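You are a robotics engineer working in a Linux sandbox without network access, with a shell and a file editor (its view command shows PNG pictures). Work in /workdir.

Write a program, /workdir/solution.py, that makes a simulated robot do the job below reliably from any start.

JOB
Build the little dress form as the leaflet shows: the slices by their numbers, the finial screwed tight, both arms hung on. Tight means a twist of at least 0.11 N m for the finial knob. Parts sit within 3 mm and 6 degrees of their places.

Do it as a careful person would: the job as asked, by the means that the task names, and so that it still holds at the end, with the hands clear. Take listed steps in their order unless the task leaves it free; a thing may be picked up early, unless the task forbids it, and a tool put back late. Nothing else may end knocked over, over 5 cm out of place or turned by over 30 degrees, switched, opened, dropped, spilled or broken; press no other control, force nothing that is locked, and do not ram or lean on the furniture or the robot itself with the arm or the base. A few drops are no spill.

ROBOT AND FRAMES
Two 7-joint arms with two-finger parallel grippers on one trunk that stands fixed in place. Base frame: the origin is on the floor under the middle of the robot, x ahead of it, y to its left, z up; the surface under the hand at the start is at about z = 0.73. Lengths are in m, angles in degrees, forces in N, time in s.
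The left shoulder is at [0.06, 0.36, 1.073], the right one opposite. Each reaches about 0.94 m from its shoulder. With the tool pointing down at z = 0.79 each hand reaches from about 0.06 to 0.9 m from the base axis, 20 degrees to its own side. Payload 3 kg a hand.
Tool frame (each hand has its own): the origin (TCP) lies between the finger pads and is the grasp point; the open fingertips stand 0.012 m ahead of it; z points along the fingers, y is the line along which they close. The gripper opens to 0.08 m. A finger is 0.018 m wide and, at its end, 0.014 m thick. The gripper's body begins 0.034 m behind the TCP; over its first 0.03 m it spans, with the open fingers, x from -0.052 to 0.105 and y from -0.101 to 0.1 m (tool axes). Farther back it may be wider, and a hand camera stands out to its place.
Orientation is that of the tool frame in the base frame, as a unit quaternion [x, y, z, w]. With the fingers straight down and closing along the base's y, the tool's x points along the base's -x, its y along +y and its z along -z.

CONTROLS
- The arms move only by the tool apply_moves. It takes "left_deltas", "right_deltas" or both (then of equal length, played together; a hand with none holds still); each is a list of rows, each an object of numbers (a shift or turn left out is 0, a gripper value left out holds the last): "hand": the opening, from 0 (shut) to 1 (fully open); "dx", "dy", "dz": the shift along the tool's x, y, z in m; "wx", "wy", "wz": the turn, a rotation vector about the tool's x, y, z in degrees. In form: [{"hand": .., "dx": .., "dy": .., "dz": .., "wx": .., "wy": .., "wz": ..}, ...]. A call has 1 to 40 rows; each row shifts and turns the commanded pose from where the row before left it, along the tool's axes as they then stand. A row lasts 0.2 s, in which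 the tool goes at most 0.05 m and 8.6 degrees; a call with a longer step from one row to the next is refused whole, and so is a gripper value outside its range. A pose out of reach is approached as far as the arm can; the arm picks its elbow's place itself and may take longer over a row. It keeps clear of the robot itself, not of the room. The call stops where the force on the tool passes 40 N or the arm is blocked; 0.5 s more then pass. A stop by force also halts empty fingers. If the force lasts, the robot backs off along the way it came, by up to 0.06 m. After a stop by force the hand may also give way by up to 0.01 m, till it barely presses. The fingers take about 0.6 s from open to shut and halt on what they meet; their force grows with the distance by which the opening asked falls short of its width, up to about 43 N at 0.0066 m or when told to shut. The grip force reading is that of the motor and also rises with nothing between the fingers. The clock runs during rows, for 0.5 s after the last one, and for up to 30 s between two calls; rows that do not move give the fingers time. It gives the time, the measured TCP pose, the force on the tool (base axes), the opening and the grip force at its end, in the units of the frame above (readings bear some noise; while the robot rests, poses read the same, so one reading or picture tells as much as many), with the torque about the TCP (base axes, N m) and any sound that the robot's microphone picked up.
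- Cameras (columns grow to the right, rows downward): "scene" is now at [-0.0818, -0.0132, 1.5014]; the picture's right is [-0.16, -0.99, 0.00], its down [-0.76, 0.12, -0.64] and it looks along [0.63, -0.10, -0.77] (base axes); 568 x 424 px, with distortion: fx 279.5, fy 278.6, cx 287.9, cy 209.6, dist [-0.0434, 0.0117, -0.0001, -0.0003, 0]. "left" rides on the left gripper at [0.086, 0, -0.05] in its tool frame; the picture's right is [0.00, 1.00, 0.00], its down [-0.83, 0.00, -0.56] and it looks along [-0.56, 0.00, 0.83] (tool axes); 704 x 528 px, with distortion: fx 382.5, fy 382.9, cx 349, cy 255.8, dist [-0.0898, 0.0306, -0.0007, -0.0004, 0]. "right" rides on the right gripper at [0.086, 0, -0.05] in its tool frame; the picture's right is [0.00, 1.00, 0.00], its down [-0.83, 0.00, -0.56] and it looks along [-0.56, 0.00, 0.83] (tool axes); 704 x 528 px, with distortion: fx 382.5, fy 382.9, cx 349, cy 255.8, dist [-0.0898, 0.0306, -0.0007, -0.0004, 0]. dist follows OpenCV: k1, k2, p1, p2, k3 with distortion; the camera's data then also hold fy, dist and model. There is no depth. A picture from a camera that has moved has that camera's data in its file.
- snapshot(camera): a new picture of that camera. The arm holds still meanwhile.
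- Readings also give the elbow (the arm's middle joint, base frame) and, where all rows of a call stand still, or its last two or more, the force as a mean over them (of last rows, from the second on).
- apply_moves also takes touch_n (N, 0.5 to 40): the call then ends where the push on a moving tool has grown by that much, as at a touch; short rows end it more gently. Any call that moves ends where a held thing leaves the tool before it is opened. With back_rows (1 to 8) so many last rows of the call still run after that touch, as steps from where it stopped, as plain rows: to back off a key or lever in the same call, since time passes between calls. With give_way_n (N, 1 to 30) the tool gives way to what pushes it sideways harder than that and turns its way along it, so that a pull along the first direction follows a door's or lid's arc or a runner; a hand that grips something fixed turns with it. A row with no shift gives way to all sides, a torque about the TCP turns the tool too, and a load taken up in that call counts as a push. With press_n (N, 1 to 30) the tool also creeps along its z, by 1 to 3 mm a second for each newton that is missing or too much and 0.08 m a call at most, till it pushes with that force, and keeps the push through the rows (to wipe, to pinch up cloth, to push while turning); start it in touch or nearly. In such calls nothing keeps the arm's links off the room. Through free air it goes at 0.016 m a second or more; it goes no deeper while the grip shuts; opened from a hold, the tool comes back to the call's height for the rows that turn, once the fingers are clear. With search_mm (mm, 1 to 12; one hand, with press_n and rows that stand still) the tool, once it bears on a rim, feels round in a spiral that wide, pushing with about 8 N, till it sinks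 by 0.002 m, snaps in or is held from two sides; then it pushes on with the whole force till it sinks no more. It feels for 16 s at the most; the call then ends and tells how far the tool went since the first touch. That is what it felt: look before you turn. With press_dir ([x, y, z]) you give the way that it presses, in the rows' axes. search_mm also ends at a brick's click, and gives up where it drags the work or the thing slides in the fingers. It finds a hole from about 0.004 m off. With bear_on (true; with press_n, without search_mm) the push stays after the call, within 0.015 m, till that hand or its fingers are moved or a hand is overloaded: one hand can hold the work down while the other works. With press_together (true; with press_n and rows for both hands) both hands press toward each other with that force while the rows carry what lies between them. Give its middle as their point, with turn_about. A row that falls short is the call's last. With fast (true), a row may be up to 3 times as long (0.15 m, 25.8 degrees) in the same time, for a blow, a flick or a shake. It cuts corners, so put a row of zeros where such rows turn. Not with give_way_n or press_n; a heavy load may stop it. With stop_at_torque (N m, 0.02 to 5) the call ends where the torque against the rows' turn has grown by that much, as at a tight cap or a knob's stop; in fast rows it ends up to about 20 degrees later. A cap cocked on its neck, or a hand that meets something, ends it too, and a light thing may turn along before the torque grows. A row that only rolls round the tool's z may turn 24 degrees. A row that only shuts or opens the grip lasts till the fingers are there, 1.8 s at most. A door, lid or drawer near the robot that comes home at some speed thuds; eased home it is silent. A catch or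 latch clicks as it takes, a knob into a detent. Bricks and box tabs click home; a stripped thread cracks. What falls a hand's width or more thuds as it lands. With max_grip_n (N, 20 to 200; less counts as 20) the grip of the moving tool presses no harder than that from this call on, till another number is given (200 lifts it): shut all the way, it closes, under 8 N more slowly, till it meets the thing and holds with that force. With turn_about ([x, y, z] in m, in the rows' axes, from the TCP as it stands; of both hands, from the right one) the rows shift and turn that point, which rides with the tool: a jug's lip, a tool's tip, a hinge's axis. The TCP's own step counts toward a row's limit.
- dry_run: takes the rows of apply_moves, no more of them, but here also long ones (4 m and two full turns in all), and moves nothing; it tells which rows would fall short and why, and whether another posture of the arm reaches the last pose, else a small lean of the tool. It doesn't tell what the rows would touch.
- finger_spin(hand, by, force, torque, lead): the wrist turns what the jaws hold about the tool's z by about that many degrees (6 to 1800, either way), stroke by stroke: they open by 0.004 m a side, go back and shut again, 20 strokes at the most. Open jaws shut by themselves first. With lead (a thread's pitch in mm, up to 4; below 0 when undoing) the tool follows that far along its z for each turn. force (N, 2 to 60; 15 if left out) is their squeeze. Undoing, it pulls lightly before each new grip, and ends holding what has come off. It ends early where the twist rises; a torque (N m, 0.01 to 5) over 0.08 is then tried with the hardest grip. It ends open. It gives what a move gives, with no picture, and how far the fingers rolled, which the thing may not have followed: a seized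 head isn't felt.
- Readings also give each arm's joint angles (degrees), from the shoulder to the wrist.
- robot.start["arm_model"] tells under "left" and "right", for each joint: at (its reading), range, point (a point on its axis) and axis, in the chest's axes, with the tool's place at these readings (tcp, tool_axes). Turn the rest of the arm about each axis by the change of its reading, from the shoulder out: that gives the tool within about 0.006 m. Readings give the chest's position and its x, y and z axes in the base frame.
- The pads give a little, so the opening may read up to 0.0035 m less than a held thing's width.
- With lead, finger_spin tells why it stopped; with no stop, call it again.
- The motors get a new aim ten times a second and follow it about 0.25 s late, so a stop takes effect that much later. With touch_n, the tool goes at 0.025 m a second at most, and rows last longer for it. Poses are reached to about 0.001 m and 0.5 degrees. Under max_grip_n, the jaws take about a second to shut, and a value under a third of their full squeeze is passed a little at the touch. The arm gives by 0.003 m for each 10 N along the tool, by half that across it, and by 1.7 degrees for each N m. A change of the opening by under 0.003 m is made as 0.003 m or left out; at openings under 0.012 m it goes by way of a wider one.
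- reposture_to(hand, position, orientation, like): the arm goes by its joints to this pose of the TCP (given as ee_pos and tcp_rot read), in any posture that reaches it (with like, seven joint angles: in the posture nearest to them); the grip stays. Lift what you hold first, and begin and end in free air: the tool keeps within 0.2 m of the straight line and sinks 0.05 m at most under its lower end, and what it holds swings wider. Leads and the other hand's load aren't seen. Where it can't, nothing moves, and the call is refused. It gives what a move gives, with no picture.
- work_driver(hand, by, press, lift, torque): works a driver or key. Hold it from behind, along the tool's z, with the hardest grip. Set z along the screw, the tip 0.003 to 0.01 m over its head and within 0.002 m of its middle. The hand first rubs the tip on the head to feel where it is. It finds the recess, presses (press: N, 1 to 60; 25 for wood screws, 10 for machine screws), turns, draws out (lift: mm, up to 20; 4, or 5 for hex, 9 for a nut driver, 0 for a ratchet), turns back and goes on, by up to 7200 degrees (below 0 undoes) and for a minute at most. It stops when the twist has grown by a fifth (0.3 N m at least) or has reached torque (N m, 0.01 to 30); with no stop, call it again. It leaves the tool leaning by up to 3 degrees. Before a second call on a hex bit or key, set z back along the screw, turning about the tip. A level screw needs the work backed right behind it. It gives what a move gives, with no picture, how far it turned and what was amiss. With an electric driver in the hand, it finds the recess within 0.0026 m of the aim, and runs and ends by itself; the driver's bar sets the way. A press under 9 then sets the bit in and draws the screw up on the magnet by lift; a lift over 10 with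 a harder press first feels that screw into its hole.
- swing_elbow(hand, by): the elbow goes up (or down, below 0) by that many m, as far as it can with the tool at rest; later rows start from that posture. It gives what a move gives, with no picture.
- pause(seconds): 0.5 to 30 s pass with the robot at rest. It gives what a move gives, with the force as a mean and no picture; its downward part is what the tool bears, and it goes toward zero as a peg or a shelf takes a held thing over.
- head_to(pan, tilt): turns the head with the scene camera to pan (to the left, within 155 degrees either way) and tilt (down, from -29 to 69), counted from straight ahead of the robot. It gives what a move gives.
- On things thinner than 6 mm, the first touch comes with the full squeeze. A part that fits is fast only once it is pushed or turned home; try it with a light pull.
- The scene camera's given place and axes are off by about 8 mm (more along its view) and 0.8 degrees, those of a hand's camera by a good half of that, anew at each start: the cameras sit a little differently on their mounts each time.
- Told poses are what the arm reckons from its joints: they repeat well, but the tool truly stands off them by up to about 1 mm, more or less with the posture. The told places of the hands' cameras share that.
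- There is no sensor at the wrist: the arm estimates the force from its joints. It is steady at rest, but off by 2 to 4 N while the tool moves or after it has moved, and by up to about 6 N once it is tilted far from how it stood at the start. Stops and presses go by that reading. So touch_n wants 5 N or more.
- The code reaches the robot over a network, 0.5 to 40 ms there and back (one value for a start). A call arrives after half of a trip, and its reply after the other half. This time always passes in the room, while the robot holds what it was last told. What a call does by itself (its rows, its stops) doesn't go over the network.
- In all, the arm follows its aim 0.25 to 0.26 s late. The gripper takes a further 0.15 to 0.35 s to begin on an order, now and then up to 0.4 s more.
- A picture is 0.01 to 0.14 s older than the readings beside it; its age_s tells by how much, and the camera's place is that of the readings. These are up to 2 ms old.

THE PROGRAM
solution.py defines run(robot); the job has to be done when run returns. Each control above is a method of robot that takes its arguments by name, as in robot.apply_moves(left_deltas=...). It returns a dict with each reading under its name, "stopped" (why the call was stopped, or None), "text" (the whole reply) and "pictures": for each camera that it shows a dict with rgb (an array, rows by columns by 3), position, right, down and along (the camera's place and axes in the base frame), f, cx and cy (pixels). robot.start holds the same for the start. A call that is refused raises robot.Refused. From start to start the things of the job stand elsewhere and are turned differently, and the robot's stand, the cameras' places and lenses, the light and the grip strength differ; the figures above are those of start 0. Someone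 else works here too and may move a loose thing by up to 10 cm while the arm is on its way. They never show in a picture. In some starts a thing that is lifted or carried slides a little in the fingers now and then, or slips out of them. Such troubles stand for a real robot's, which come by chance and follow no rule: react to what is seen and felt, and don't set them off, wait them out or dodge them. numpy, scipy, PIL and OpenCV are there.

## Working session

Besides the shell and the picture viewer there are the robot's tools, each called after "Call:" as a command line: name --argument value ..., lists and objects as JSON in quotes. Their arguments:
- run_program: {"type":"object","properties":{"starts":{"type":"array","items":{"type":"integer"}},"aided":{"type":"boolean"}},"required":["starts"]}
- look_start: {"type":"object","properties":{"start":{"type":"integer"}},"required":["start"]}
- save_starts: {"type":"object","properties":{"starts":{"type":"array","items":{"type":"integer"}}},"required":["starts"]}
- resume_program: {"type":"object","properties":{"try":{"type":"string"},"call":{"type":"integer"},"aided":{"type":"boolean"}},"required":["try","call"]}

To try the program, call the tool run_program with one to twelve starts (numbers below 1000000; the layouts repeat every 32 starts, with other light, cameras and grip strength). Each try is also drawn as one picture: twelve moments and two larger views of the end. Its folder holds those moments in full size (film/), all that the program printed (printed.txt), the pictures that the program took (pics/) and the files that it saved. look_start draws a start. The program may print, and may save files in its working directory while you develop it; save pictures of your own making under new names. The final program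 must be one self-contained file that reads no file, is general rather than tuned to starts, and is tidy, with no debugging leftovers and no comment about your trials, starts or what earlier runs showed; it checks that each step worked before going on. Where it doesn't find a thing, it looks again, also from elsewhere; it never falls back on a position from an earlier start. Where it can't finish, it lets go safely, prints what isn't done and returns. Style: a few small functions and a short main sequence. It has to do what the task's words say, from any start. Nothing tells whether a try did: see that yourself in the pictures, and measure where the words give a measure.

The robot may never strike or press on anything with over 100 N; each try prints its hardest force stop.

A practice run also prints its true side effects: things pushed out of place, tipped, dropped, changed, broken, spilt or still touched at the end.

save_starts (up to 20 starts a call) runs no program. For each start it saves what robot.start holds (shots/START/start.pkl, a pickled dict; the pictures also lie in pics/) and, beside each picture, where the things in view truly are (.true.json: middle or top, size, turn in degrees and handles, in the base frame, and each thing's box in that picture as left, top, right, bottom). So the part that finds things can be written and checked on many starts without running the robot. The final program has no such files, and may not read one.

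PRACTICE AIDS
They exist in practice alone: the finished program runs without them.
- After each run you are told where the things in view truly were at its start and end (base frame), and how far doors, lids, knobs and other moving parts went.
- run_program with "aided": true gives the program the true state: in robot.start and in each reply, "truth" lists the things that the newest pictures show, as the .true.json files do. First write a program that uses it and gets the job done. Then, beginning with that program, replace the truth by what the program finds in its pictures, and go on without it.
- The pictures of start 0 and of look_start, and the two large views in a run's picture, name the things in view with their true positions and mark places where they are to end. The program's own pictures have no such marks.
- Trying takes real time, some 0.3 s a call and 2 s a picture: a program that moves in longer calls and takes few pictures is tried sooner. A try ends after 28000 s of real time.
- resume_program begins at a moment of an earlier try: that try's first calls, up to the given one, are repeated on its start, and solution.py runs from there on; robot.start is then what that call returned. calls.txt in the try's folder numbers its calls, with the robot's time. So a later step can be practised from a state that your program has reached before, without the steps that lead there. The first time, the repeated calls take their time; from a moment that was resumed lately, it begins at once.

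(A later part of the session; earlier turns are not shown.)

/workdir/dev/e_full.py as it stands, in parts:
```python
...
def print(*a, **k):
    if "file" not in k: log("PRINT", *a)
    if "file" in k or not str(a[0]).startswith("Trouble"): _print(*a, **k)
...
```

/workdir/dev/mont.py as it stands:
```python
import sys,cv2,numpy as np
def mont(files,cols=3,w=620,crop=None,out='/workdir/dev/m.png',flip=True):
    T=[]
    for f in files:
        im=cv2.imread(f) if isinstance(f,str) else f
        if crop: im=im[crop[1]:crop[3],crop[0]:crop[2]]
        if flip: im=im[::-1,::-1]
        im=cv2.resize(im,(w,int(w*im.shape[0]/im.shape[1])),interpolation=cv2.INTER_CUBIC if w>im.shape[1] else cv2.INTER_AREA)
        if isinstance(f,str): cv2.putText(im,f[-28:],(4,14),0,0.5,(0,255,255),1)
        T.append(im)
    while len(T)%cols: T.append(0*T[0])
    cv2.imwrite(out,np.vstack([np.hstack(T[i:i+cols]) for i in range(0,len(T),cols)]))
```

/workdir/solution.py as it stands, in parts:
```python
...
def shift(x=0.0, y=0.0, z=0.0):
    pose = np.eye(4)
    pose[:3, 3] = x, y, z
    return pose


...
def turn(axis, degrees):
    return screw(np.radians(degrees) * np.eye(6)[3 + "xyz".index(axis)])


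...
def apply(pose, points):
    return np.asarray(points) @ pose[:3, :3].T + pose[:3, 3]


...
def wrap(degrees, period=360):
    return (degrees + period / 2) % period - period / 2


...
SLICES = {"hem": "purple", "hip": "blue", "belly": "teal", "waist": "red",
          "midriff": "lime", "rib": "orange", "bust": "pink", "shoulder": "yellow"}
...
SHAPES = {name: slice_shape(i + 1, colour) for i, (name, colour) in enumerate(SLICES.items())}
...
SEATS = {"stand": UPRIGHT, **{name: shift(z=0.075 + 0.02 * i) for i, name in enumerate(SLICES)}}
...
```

View /workdir/runs/062_start240/film.png

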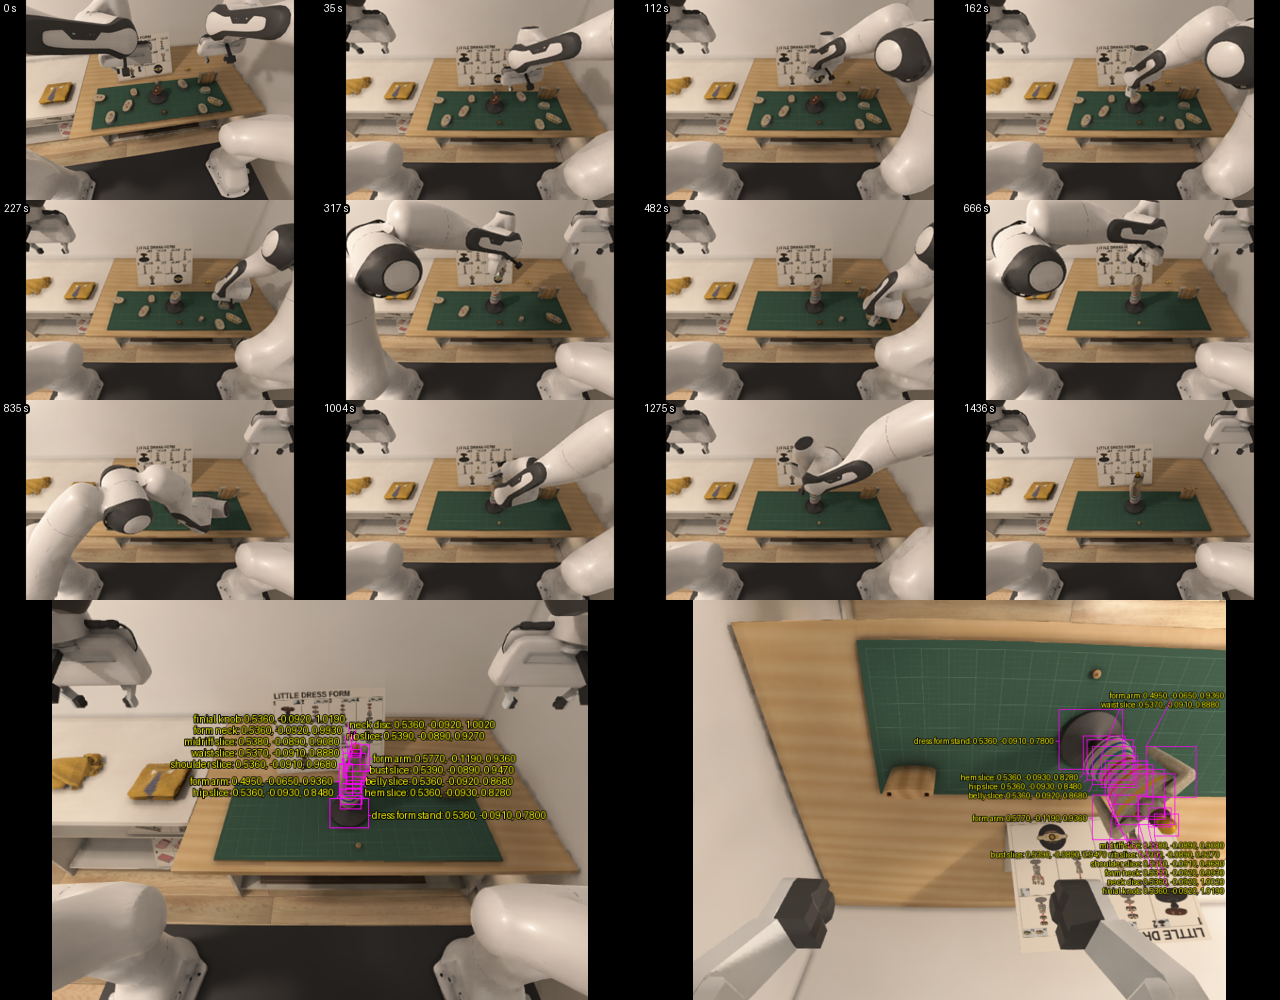

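```bash
cd /workdir; ls runs/062_start240 runs/062_start240/film; grep -n -i "spin" runs/062_start240/calls.txt | cut -c1-260; head -3 runs/062_start240/calls.txt | cut -c1-200
```

```text
runs/062_start240:
calls.txt
film
film.png
pics
printed.txt
solution.py

runs/062_start240/film:
00_0s.png
01_35s.png
02_112s.png
03_162s.png
04_227s.png
05_317s.png
06_482s.png
07_666s.png
08_835s.png
09_1004s.png
10_1275s.png
11_1436s.png
661:661 1088.7 s finger_spin
663:663 1149.2 s finger_spin
665:665 1191.7 s finger_spin
1 1.9 s reposture_to
2 3.2 s reposture_to
3 4.3 s head_to
```

Call:
run_program --starts '[241,242,243,244,245]'

```text
start 241: the program ran to its end; ended at 1218 s after 713 calls; force stops 0; side effects: none; picture: runs/063_start241/film.png
truly, at the start (base frame, m): dress form stand middle [0.626, -0.007, 0.78], turned 165.0 degrees; hem slice middle [0.749, -0.18, 0.753], turned 51.0 degrees; hip slice middle [0.508, 0.313, 0.753], turned -178.0 degrees; belly slice middle [0.653, -0.331, 0.753], turned -131.0 degrees; waist slice middle [0.726, 0.264, 0.753], turned 38.0 degrees; midriff slice middle [0.481, -0.226, 0.753], turned -107.0 degrees; rib slice middle [0.687, 0.382, 0.753], turned 6.0 degrees; bust slice middle [0.569, 0.152, 0.753], turned -128.0 degrees; shoulder slice middle [0.463, -0.374, 0.754], turned -85.0 degrees; form neck middle [0.787, 0.178, 0.759], turned 169.0 degrees; neck disc middle [0.51, -0.01, 0.749], turned -90.0 degrees; form arm middle [0.725, -0.415, 0.797], turned -90.0 degrees; form arm middle [0.725, -0.315, 0.797], turned 90.0 degrees; finial knob middle [0.49, 0.205, 0.75], turned -134.0 degrees; green work board middle [0.625, -0.01, 0.782], turned -90.0 degrees; dress form leaflet middle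 [0.944, 0.057, 0.863], turned -90.0 degrees
truly, at the end (base frame, m): dress form stand middle [0.626, -0.007, 0.78], turned 165.0 degrees; hem slice middle [0.626, -0.008, 0.828], turned 164.0 degrees; hip slice middle [0.626, -0.008, 0.848], turned 163.0 degrees; belly slice middle [0.626, -0.008, 0.868], turned 162.0 degrees; waist slice middle [0.627, -0.006, 0.888], turned 163.0 degrees; midriff slice middle [0.627, -0.004, 0.908], turned 164.0 degrees; rib slice middle [0.628, -0.003, 0.927], turned 165.0 degrees; bust slice middle [0.627, -0.003, 0.947], turned 165.0 degrees; shoulder slice middle [0.627, -0.007, 0.968], turned 165.0 degrees; form neck middle [0.626, -0.007, 0.993], turned -104.0 degrees; neck disc middle [0.625, -0.007, 1.002], turned -108.0 degrees; form arm middle [0.674, -0.021, 0.936], turned -16.0 degrees; form arm middle [0.579, 0.006, 0.936], turned 165.0 degrees; finial knob middle [0.626, -0.007, 1.019], turned 151.0 degrees
Trouble: the left arm did not get to its posture (stopped (left hand): the held thing left the tool; the commanded pose is now the measured one)
The dress form is built.

start 242: the program ran to its end; ended at 1111 s after 629 calls; force stops 0; side effects: none; picture: runs/063_start242/film.png
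truly, at the start (base frame, m): dress form stand middle [0.64, -0.001, 0.78], turned -90.0 degrees; hem slice middle [0.706, -0.168, 0.753], turned -148.0 degrees; hip slice middle [0.494, 0.314, 0.753], turned -57.0 degrees; belly slice middle [0.624, -0.362, 0.753], turned -169.0 degrees; waist slice middle [0.736, 0.26, 0.753], turned -117.0 degrees; midriff slice middle [0.568, -0.223, 0.753], turned 54.0 degrees; rib slice middle [0.64, 0.414, 0.753], turned -38.0 degrees; bust slice middle [0.621, 0.134, 0.753], turned 7.0 degrees; shoulder slice middle [0.501, -0.331, 0.754], turned 0.0 degrees; form neck middle [0.75, -0.038, 0.759], turned 133.0 degrees; neck disc middle [0.505, -0.001, 0.749], turned -90.0 degrees; form arm middle [0.72, -0.405, 0.797], turned -90.0 degrees; form arm middle [0.719, -0.306, 0.797], turned 90.0 degrees; finial knob middle [0.492, 0.203, 0.75], turned -160.0 degrees; green work board middle [0.62, -0.001, 0.782], turned -90.0 degrees; dress form leaflet middle [0.902, 0.043, 0.863], turned -89.0 degrees
truly, at the end (base frame, m): dress form stand middle [0.64, -0.001, 0.78], turned -90.0 degrees; hem slice middle [0.641, 0.0, 0.828], turned -90.0 degrees; hip slice middle [0.641, -0.001, 0.848], turned -92.0 degrees; belly slice middle [0.64, 0.0, 0.868], turned -92.0 degrees; waist slice middle [0.638, 0.0, 0.888], turned -91.0 degrees; midriff slice middle [0.637, 0.0, 0.908], turned -90.0 degrees; rib slice middle [0.636, -0.001, 0.927], turned -89.0 degrees; bust slice middle [0.635, -0.001, 0.947], turned -89.0 degrees; shoulder slice middle [0.639, -0.001, 0.968], turned -90.0 degrees; form neck middle [0.64, -0.001, 0.993], turned 177.0 degrees; neck disc middle [0.64, -0.001, 1.002], turned -79.0 degrees; form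 arm middle [0.64, 0.049, 0.936], turned 90.0 degrees; form arm middle [0.639, -0.05, 0.936], turned -90.0 degrees; finial knob middle [0.64, -0.001, 1.019], turned 143.0 degrees
The dress form is built.

start 243: the program ran to its end; ended at 1092 s after 605 calls; force stops 0; side effects: none; picture: runs/063_start243/film.png
truly, at the start (base frame, m): dress form stand middle [0.681, -0.009, 0.78], turned 103.0 degrees; hem slice middle [0.717, -0.21, 0.753], turned -82.0 degrees; hip slice middle [0.465, 0.372, 0.753], turned 50.0 degrees; belly slice middle [0.642, -0.405, 0.753], turned 118.0 degrees; waist slice middle [0.773, 0.207, 0.753], turned 100.0 degrees; midriff slice middle [0.461, -0.251, 0.753], turned -125.0 degrees; rib slice middle [0.686, 0.419, 0.753], turned -149.0 degrees; bust slice middle [0.586, 0.261, 0.753], turned -179.0 degrees; shoulder slice middle [0.515, -0.37, 0.754], turned -95.0 degrees; form neck middle [0.491, 0.112, 0.759], turned 140.0 degrees; neck disc middle [0.51, -0.01, 0.749], turned -90.0 degrees; form arm middle [0.725, -0.415, 0.797], turned -90.0 degrees; form arm middle [0.725, -0.315, 0.797], turned 90.0 degrees; finial knob middle [0.746, -0.124, 0.75], turned 123.0 degrees; green work board middle [0.625, -0.01, 0.782], turned -90.0 degrees; dress form leaflet middle [0.935, 0.048, 0.863], turned -89.0 degrees
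truly, at the end (base frame, m): dress form stand middle [0.681, -0.009, 0.78], turned 103.0 degrees; hem slice middle [0.68, -0.009, 0.828], turned 104.0 degrees; hip slice middle [0.68, -0.009, 0.848], turned 102.0 degrees; belly slice middle [0.68, -0.009, 0.868], turned 102.0 degrees; waist slice middle [0.682, -0.009, 0.888], turned 102.0 degrees; midriff slice middle [0.684, -0.008, 0.908], turned 103.0 degrees; rib slice middle [0.685, -0.008, 0.927], turned 104.0 degrees; bust slice middle [0.685, -0.008, 0.947], turned 104.0 degrees; shoulder slice middle [0.682, -0.009, 0.968], turned 102.0 degrees; form neck middle [0.681, -0.01, 0.993], turned 99.0 degrees; neck disc middle [0.682, -0.01, 1.002], turned -82.0 degrees; form arm middle [0.691, -0.058, 0.936], turned -78.0 degrees; form arm middle [0.671, 0.039, 0.936], turned 102.0 degrees; finial knob middle [0.681, -0.01, 1.019], turned 161.0 degrees
The dress form is built.

start 244: the program ran to its end; ended at 1132 s after 617 calls; force stops 0; side effects: none; picture: runs/063_start244/film.png
truly, at the start (base frame, m): dress form stand middle [0.595, -0.01, 0.78], turned -90.0 degrees; hem slice middle [0.692, -0.192, 0.753], turned 124.0 degrees; hip slice middle [0.495, 0.286, 0.753], turned -15.0 degrees; belly slice middle [0.577, -0.387, 0.753], turned -167.0 degrees; waist slice middle [0.709, 0.093, 0.753], turned 94.0 degrees; midriff slice middle [0.531, -0.229, 0.753], turned 135.0 degrees; rib slice middle [0.749, 0.271, 0.751], turned -18.0 degrees; bust slice middle [0.62, 0.21, 0.753], turned -11.0 degrees; shoulder slice middle [0.433, -0.326, 0.754], turned 96.0 degrees; form neck middle [0.517, -0.142, 0.759], turned -32.0 degrees; neck disc middle [0.46, -0.01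, 0.749], turned -90.0 degrees; form arm middle [0.675, -0.415, 0.797], turned -90.0 degrees; form arm middle [0.675, -0.315, 0.797], turned 90.0 degrees; finial knob middle [0.722, -0.038, 0.75], turned -158.0 degrees; green work board middle [0.575, -0.01, 0.782], turned -90.0 degrees
truly, at the end (base frame, m): dress form stand middle [0.595, -0.01, 0.78], turned -90.0 degrees; hem slice middle [0.597, -0.01, 0.828], turned -89.0 degrees; hip slice middle [0.596, -0.01, 0.848], turned -90.0 degrees; belly slice middle [0.596, -0.01, 0.868], turned -90.0 degrees; waist slice middle [0.594, -0.01, 0.888], turned -90.0 degrees; midriff slice middle [0.592, -0.01, 0.908], turned -88.0 degrees; rib slice middle [0.591, -0.01, 0.927], turned -87.0 degrees; bust slice middle [0.591, -0.01, 0.947], turned -89.0 degrees; shoulder slice middle [0.594, -0.01, 0.968], turned -90.0 degrees; form neck middle [0.595, -0.01, 0.993], turned -3.0 degrees; neck disc middle [0.594, -0.01, 1.002], turned -79.0 degrees; form arm middle [0.595, 0.04, 0.936], turned 90.0 degrees; form arm middle [0.594, -0.059, 0.936], turned -90.0 degrees; finial knob middle [0.595, -0.01, 1.019], turned 143.0 degrees
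The dress form is built.

start 245: the program ran to its end; ended at 1407 s after 746 calls; force stops 0; side effects: none; picture: runs/063_start245/film.png
truly, at the start (base frame, m): dress form stand middle [0.692, 0.072, 0.78], turned -93.0 degrees; hem slice middle [0.739, -0.045, 0.753], turned -177.0 degrees; hip slice middle [0.456, 0.404, 0.753], turned -26.0 degrees; belly slice middle [0.652, -0.307, 0.753], turned -162.0 degrees; waist slice middle [0.723, 0.228, 0.753], turned -106.0 degrees; midriff slice middle [0.521, -0.175, 0.753], turned 159.0 degrees; rib slice middle [0.736, 0.465, 0.753], turned -73.0 degrees; bust slice middle [0.588, 0.339, 0.753], turned -117.0 degrees; shoulder slice middle [0.519, -0.318, 0.754], turned -32.0 degrees; form neck middle [0.505, 0.036, 0.759], turned -90.0 degrees; neck disc middle [0.503, 0.081, 0.749], turned -89.0 degrees; form arm middle [0.725, -0.32, 0.797], turned -89.0 degrees; form arm middle [0.723, -0.22, 0.797], turned 91.0 degrees; finial knob middle [0.593, -0.1, 0.75], turned 113.0 degrees; green work board middle [0.618, 0.083, 0.782], turned -89.0 degrees; dress form leaflet middle [0.945, 0.094, 0.863], turned -102.0 degrees
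truly, at the end (base frame, m): dress form stand middle [0.638, 0.075, 0.78], turned -68.0 degrees; hem slice middle [0.639, 0.076, 0.828], turned -67.0 degrees; hip slice middle [0.639, 0.076, 0.848], turned -69.0 degrees; belly slice middle [0.638, 0.076, 0.868], turned -69.0 degrees; waist slice middle [0.636, 0.075, 0.888], turned -69.0 degrees; midriff slice middle [0.634, 0.074, 0.908], turned -69.0 degrees; rib slice middle [0.634, 0.074, 0.927], turned -68.0 degrees; bust slice middle [0.634, 0.073, 0.947], turned -68.0 degrees; shoulder slice middle [0.637, 0.075, 0.968], turned -70.0 degrees; form neck middle [0.637, 0.075, 0.993], turned -72.0 degrees; neck disc middle [0.638, 0.075, 1.002], turned -89.0 degrees; form arm middle [0.62, 0.122, 0.936], turned 110.0 degrees; form arm middle [0.654, 0.029, 0.936], turned -70.0 degrees; finial knob middle [0.637, 0.075, 1.019], turned -168.0 degrees
Trouble: the right arm did not get to its posture (stopped (right hand): the held thing left the tool; the commanded pose is now the measured one)
The dress form is built.
```

```bash
cd /workdir; cat dev/fin.py; for d in runs/06[123]_start*; do cmp -s $d/solution.py solution.py && echo -n "same " || echo -n "DIFF "; done; echo; grep -n "def tighten" -A42 solution.py; awk 'length>120' solution.py | wc -l; grep -n -i -E "truth|pickle|open\(|debug|trial|start [0-9]|imwrite|\.save\(" solution.py
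```

```text
from core import *
def final(run):
    T={}
    for n in calls(run)[::-1][:12]:
        d=pickle.load(open(glob.glob(f'/workdir/runs/{run}/v/{n}.pkl')[0],'rb'))
        for t in d['truth']: T.setdefault(t['name'],t)
    T=list(T.values()); s=tr(T,'stand')[0]; S=shift(*s['centre'][:2],BOARD_Z)@turn('z',s['yaw']); o=[]
    for n in list(SLICES)+['neck','finial']:
        t=tr(T,n)
        if not t: continue
        e=apply(inv(S@SEATS[n]),t[0]['centre'])-SHAPES[n].middle
        o.append('%s %.1f'%(n[:3],norm(e[:2])*1e3)+('/%+.1f'%wrap(t[0]['yaw']-s['yaw']) if n in SLICES else ''))
    print(run,' '.join(o))
for p in sys.argv[1:]:
    for d in sorted(glob.glob('/workdir/runs/'+p+'*')):
        try: final(os.path.basename(d))
        except Exception as e: print(d,repr(e))
same same same same same same same same same same same same 
1921:def tighten(room):
1922-    """Screws the finial down till the twist is reached."""
1923-    hand, grip, pose, _, _ = come_over(room, "finial", suits=lambda grip: grip.cost == 0)
1924-    sight(room, "neck", hand.look())
1925-    seat = placed(pose, seats(room, "finial")[0][:3, 3] - THREAD * UP)
1926-    way = [shift(z=2 * MM) @ step @ grip.pose for step in way_to("finial", seat)]
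1927-    straddle(hand, grip, way)
1928-    for _ in range(6):
1929-        tight = hand.spin(by=1800, lead=1, torque=TWIST)
1930-        hand.move(placed(hand.pose, way[0 if tight else 2][:3, 3]))
1931-        if tight:
1932-            break
1933-    if not (tight and is_seated(room, "finial", seat, hand)):
1934-        raise Trouble("the finial did not go down tight")
1935-
1936-
1937-def slack(room, hand):
1938-    """The shift and the turn that would bring the shoulder squarely over the stand."""
1939-    sight(room, "shoulder", hand.look(), range(-20, 21, 5))
1940-    # The close look at the bare stand is the most exact one, as long as the stand has stayed there.
1941-    bare, shoulder = hand.board @ room.bare_stand, room.places["shoulder"]
1942-    stand = bare if apart(bare, room.places["stand"]) < 6 * MM else room.places["stand"]
1943-    return (stand - shoulder)[:3, 3] * (1, 1, 0), wrap(heading(stand[:3, 0]) - heading(shoulder[:3, 0]))
1944-
1945-
1946-def wring(hand, axis, way, twist):
1947-    """Shifts the gripped neck and turns it about its axis, allowing for the play of the form's joints."""
1948-    if abs(twist) > 6:
1949-        # Turned too far and back, a wound-up stack shares the turn out among its joints.
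1950-        yaws = np.sign(twist) * np.r_[0:abs(twist) + 18:3, abs(twist) + np.r_[18:-1:-3]]
1951-    else:
1952-        way, yaws = way + way.clip(-0.5 * MM, 0.5 * MM), [twist + np.clip(twist, -1.2, 1.2)]
1953-    hand.move(*(shift(*way) @ about(axis, turn("z", yaw)) @ hand.aim for yaw in yaws))
1954-
1955-
1956-def straighten(room):
1957-    """The slices shift and wind up within the play of their pegs; brings them back in line by the neck."""
1958-    for _ in range(4):
1959-        hand, grip, pose, _, _ = come_over(room, "neck")
1960-        way, twist = slack(room, hand)
1961-        if norm(way) < 0.9 * MM and abs(twist) < 1.5:
1962-            return
1963-        shoulder = room.places["shoulder"]
0
```

```bash
cd /workdir; python3 - <<'E'
from PIL import Image, ImageDraw
import glob
ds=sorted(glob.glob('runs/06[123]_start*'))
W,H=320,300
m=Image.new('RGB',(W*4,H*3))
for i,d in enumerate(ds):
    f=sorted(glob.glob(d+'/film/11_*'))[0]
    im=Image.open(f).convert('RGB'); w,h=im.size
    c=im.crop((int(w*.33),int(h*.17),int(w*.67),int(h*.60))).resize((W,H),Image.LANCZOS)
    ImageDraw.Draw(c).text((4,4),d[-3:],fill=(255,0,0))
    m.paste(c,((i%4)*W,(i//4)*H))
m.save('dev/ends.png')
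E
```

```text
(no output)
```

```bash
cd /workdir/dev; grep -n "def spin" -A14 ../solution.py; grep -n "^TWIST" ../solution.py; cat > fin_clean.py <<'E'
from core import *
# stand, hem..shoulder (x, y, yaw), neck, disc, finial, arm, arm as reported by the runs
R={
234:[(659,39,125),(657,38,126),(657,38,124),(657,38,124),(659,39,124),(661,40,126),(662,41,127),(662,41,127),(659,39,126),(659,38),(659,39),(659,38),(687,-2,-54),(630,78,126)],
235:[(517,-27,18),(516,-26,19),(516,-26,18),(517,-26,18),(517,-28,17),(517,-30,18),(517,-31,18),(518,-31,18),(517,-27,18),(517,-27),(517,-27),(517,-27),(469,-42,-162),(563,-12,18)],
236:[(625,120,-40),(626,121,-39),(626,121,-40),(625,120,-39),(624,119,-40),(623,118,-39),(622,117,-39),(622,118,-40),(624,120,-41),(624,121),(624,120),(624,121),(587,153,139),(661,88,-41)],
237:[(634,-9,-91),(635,-9,-91),(635,-9,-93),(634,-9,-93),(632,-9,-93),(630,-9,-92),(629,-10,-91),(629,-9,-91),(633,-10,-91),(633,-10),(633,-10),(633,-10),(634,39,89),(632,-59,-91)],
238:[(615,-153,75),(614,-153,75),(614,-153,73),(614,-153,73),(616,-153,73),(618,-154,74),(619,-154,75),(619,-154,76),(615,-154,75),(615,-153),(615,-153),(615,-153),(602,-201,-105),(627,-106,75)],
239:[(541,-47,0),(542,-45,0),(542,-45,-2),(542,-45,-2),(542,-48,-3),(542,-50,-1),(542,-51,0),(542,-51,0),(542,-47,-1),(542,-47),(541,-47),(542,-47),(492,-47,179),(591,-47,-1)],
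240:[(536,-91,149),(536,-93,147),(536,-93,146),(536,-92,145),(537,-91,145),(538,-89,146),(539,-89,147),(539,-89,147),(536,-91,147),(536,-92),(536,-92),(536,-92),(577,-119,-33),(495,-65,147)],
241:[(626,-7,165),(626,-8,164),(626,-8,163),(626,-8,162),(627,-6,163),(627,-4,164),(628,-3,165),(627,-3,165),(627,-7,165),(626,-7),(625,-7),(626,-7),(674,-21,-16),(579,6,165)],
242:[(640,-1,-90),(641,0,-90),(641,-1,-92),(640,0,-92),(638,0,-91),(637,0,-90),(636,-1,-89),(635,-1,-89),(639,-1,-90),(640,-1),(640,-1),(640,-1),(640,49,90),(639,-50,-90)],
243:[(681,-9,103),(680,-9,104),(680,-9,102),(680,-9,102),(682,-9,102),(684,-8,103),(685,-8,104),(685,-8,104),(682,-9,102),(681,-10),(682,-10),(681,-10),(691,-58,-78),(671,39,102)],
244:[(595,-10,-90),(597,-10,-89),(596,-10,-90),(596,-10,-90),(594,-10,-90),(592,-10,-88),(591,-10,-87),(591,-10,-89),(594,-10,-90),(595,-10),(594,-10),(595,-10),(595,40,90),(594,-59,-90)],
245:[(638,75,-68),(639,76,-67),(639,76,-69),(638,76,-69),(636,75,-69),(634,74,-69),(634,74,-68),(634,73,-68),(637,75,-70),(637,75),(638,75),(637,75),(620,122,110),(654,29,-70)]}
for k,r in R.items():
    s=r[0]; S=shift(s[0]/1e3,s[1]/1e3,0)@turn('z',s[2]); d=[];a=[]
    for n,t in zip(SLICES,r[1:9]):
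        e=apply(inv(S@SEATS[n]),np.array([t[0],t[1],0])/1e3)-SHAPES[n].middle
        d.append(norm(e[:2])*1e3); a.append(abs(wrap(t[2]-s[2])))
    d+=[np.hypot(t[0]-s[0],t[1]-s[1]) for t in r[9:12]]
    for t in r[12:]:
        p=apply(inv(S),np.array([t[0],t[1],0])/1e3)*1e3
        d.append(np.hypot(abs(p[0])-49.3,p[1])); a.append(abs((t[2]-s[2]+90)%180-90))
    print(k,'max mm %.1f'%max(d),'max deg %.0f'%max(a))
E
python3 fin_clean.py
```

```text
269:    def spin(self, **options):
270-        """Turns what is between the fingers; True if the twist stopped it."""
271-        self.read(self.robot.finger_spin(hand=self.side, **options))
272-        self.aim = self.pose
273-        return "twist" in (self.stopped or "")
274-
275-    def squashed(self):
276-        """The pose of the held part; one of linen and foam is narrower between the fingers."""
277-        least = 0.7 if "linen" in SHAPES[self.load].materials else 1
278-        return self.pose @ stretch((0, 1, 0), np.clip((self.gap + MM) / self.grip.width, least, 1)) @ self.hold
279-
280-    def finger_shapes(self):
281-        return [(FINGER, self.pose @ turn("z", yaw) @ shift(y=self.gap / 2)) for yaw in (0, 180)]
282-
283-    def look(self):
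1721:TWIST = 0.2
234 max mm 1.6 max deg 2
235 max mm 1.3 max deg 1
236 max mm 1.8 max deg 1
237 max mm 1.6 max deg 2
238 max mm 1.0 max deg 2
239 max mm 1.4 max deg 3
240 max mm 2.9 max deg 4
241 max mm 1.3 max deg 3
242 max mm 1.5 max deg 2
243 max mm 1.5 max deg 1
244 max mm 1.0 max deg 3
245 max mm 2.5 max deg 2
```

View /workdir/dev/ends.png

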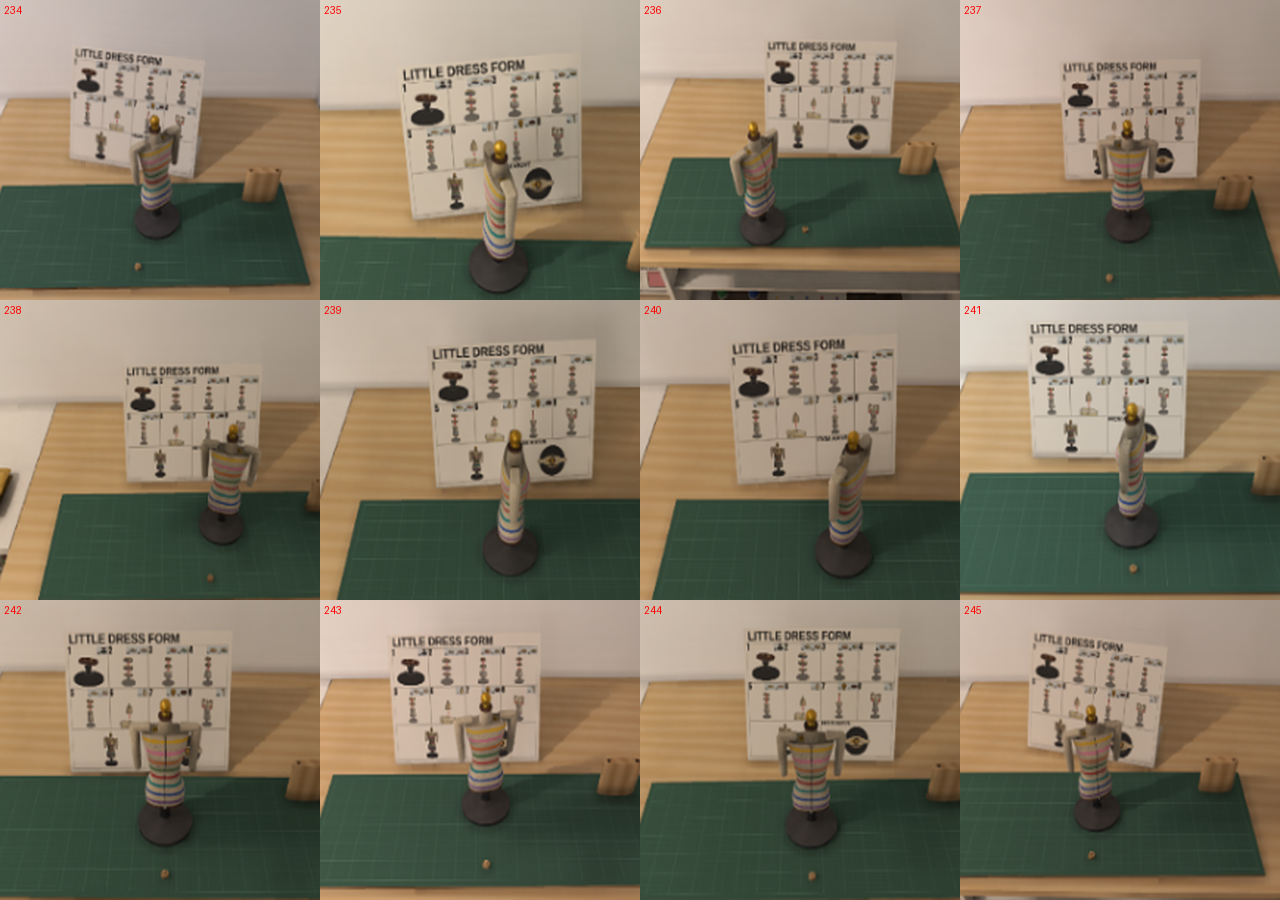

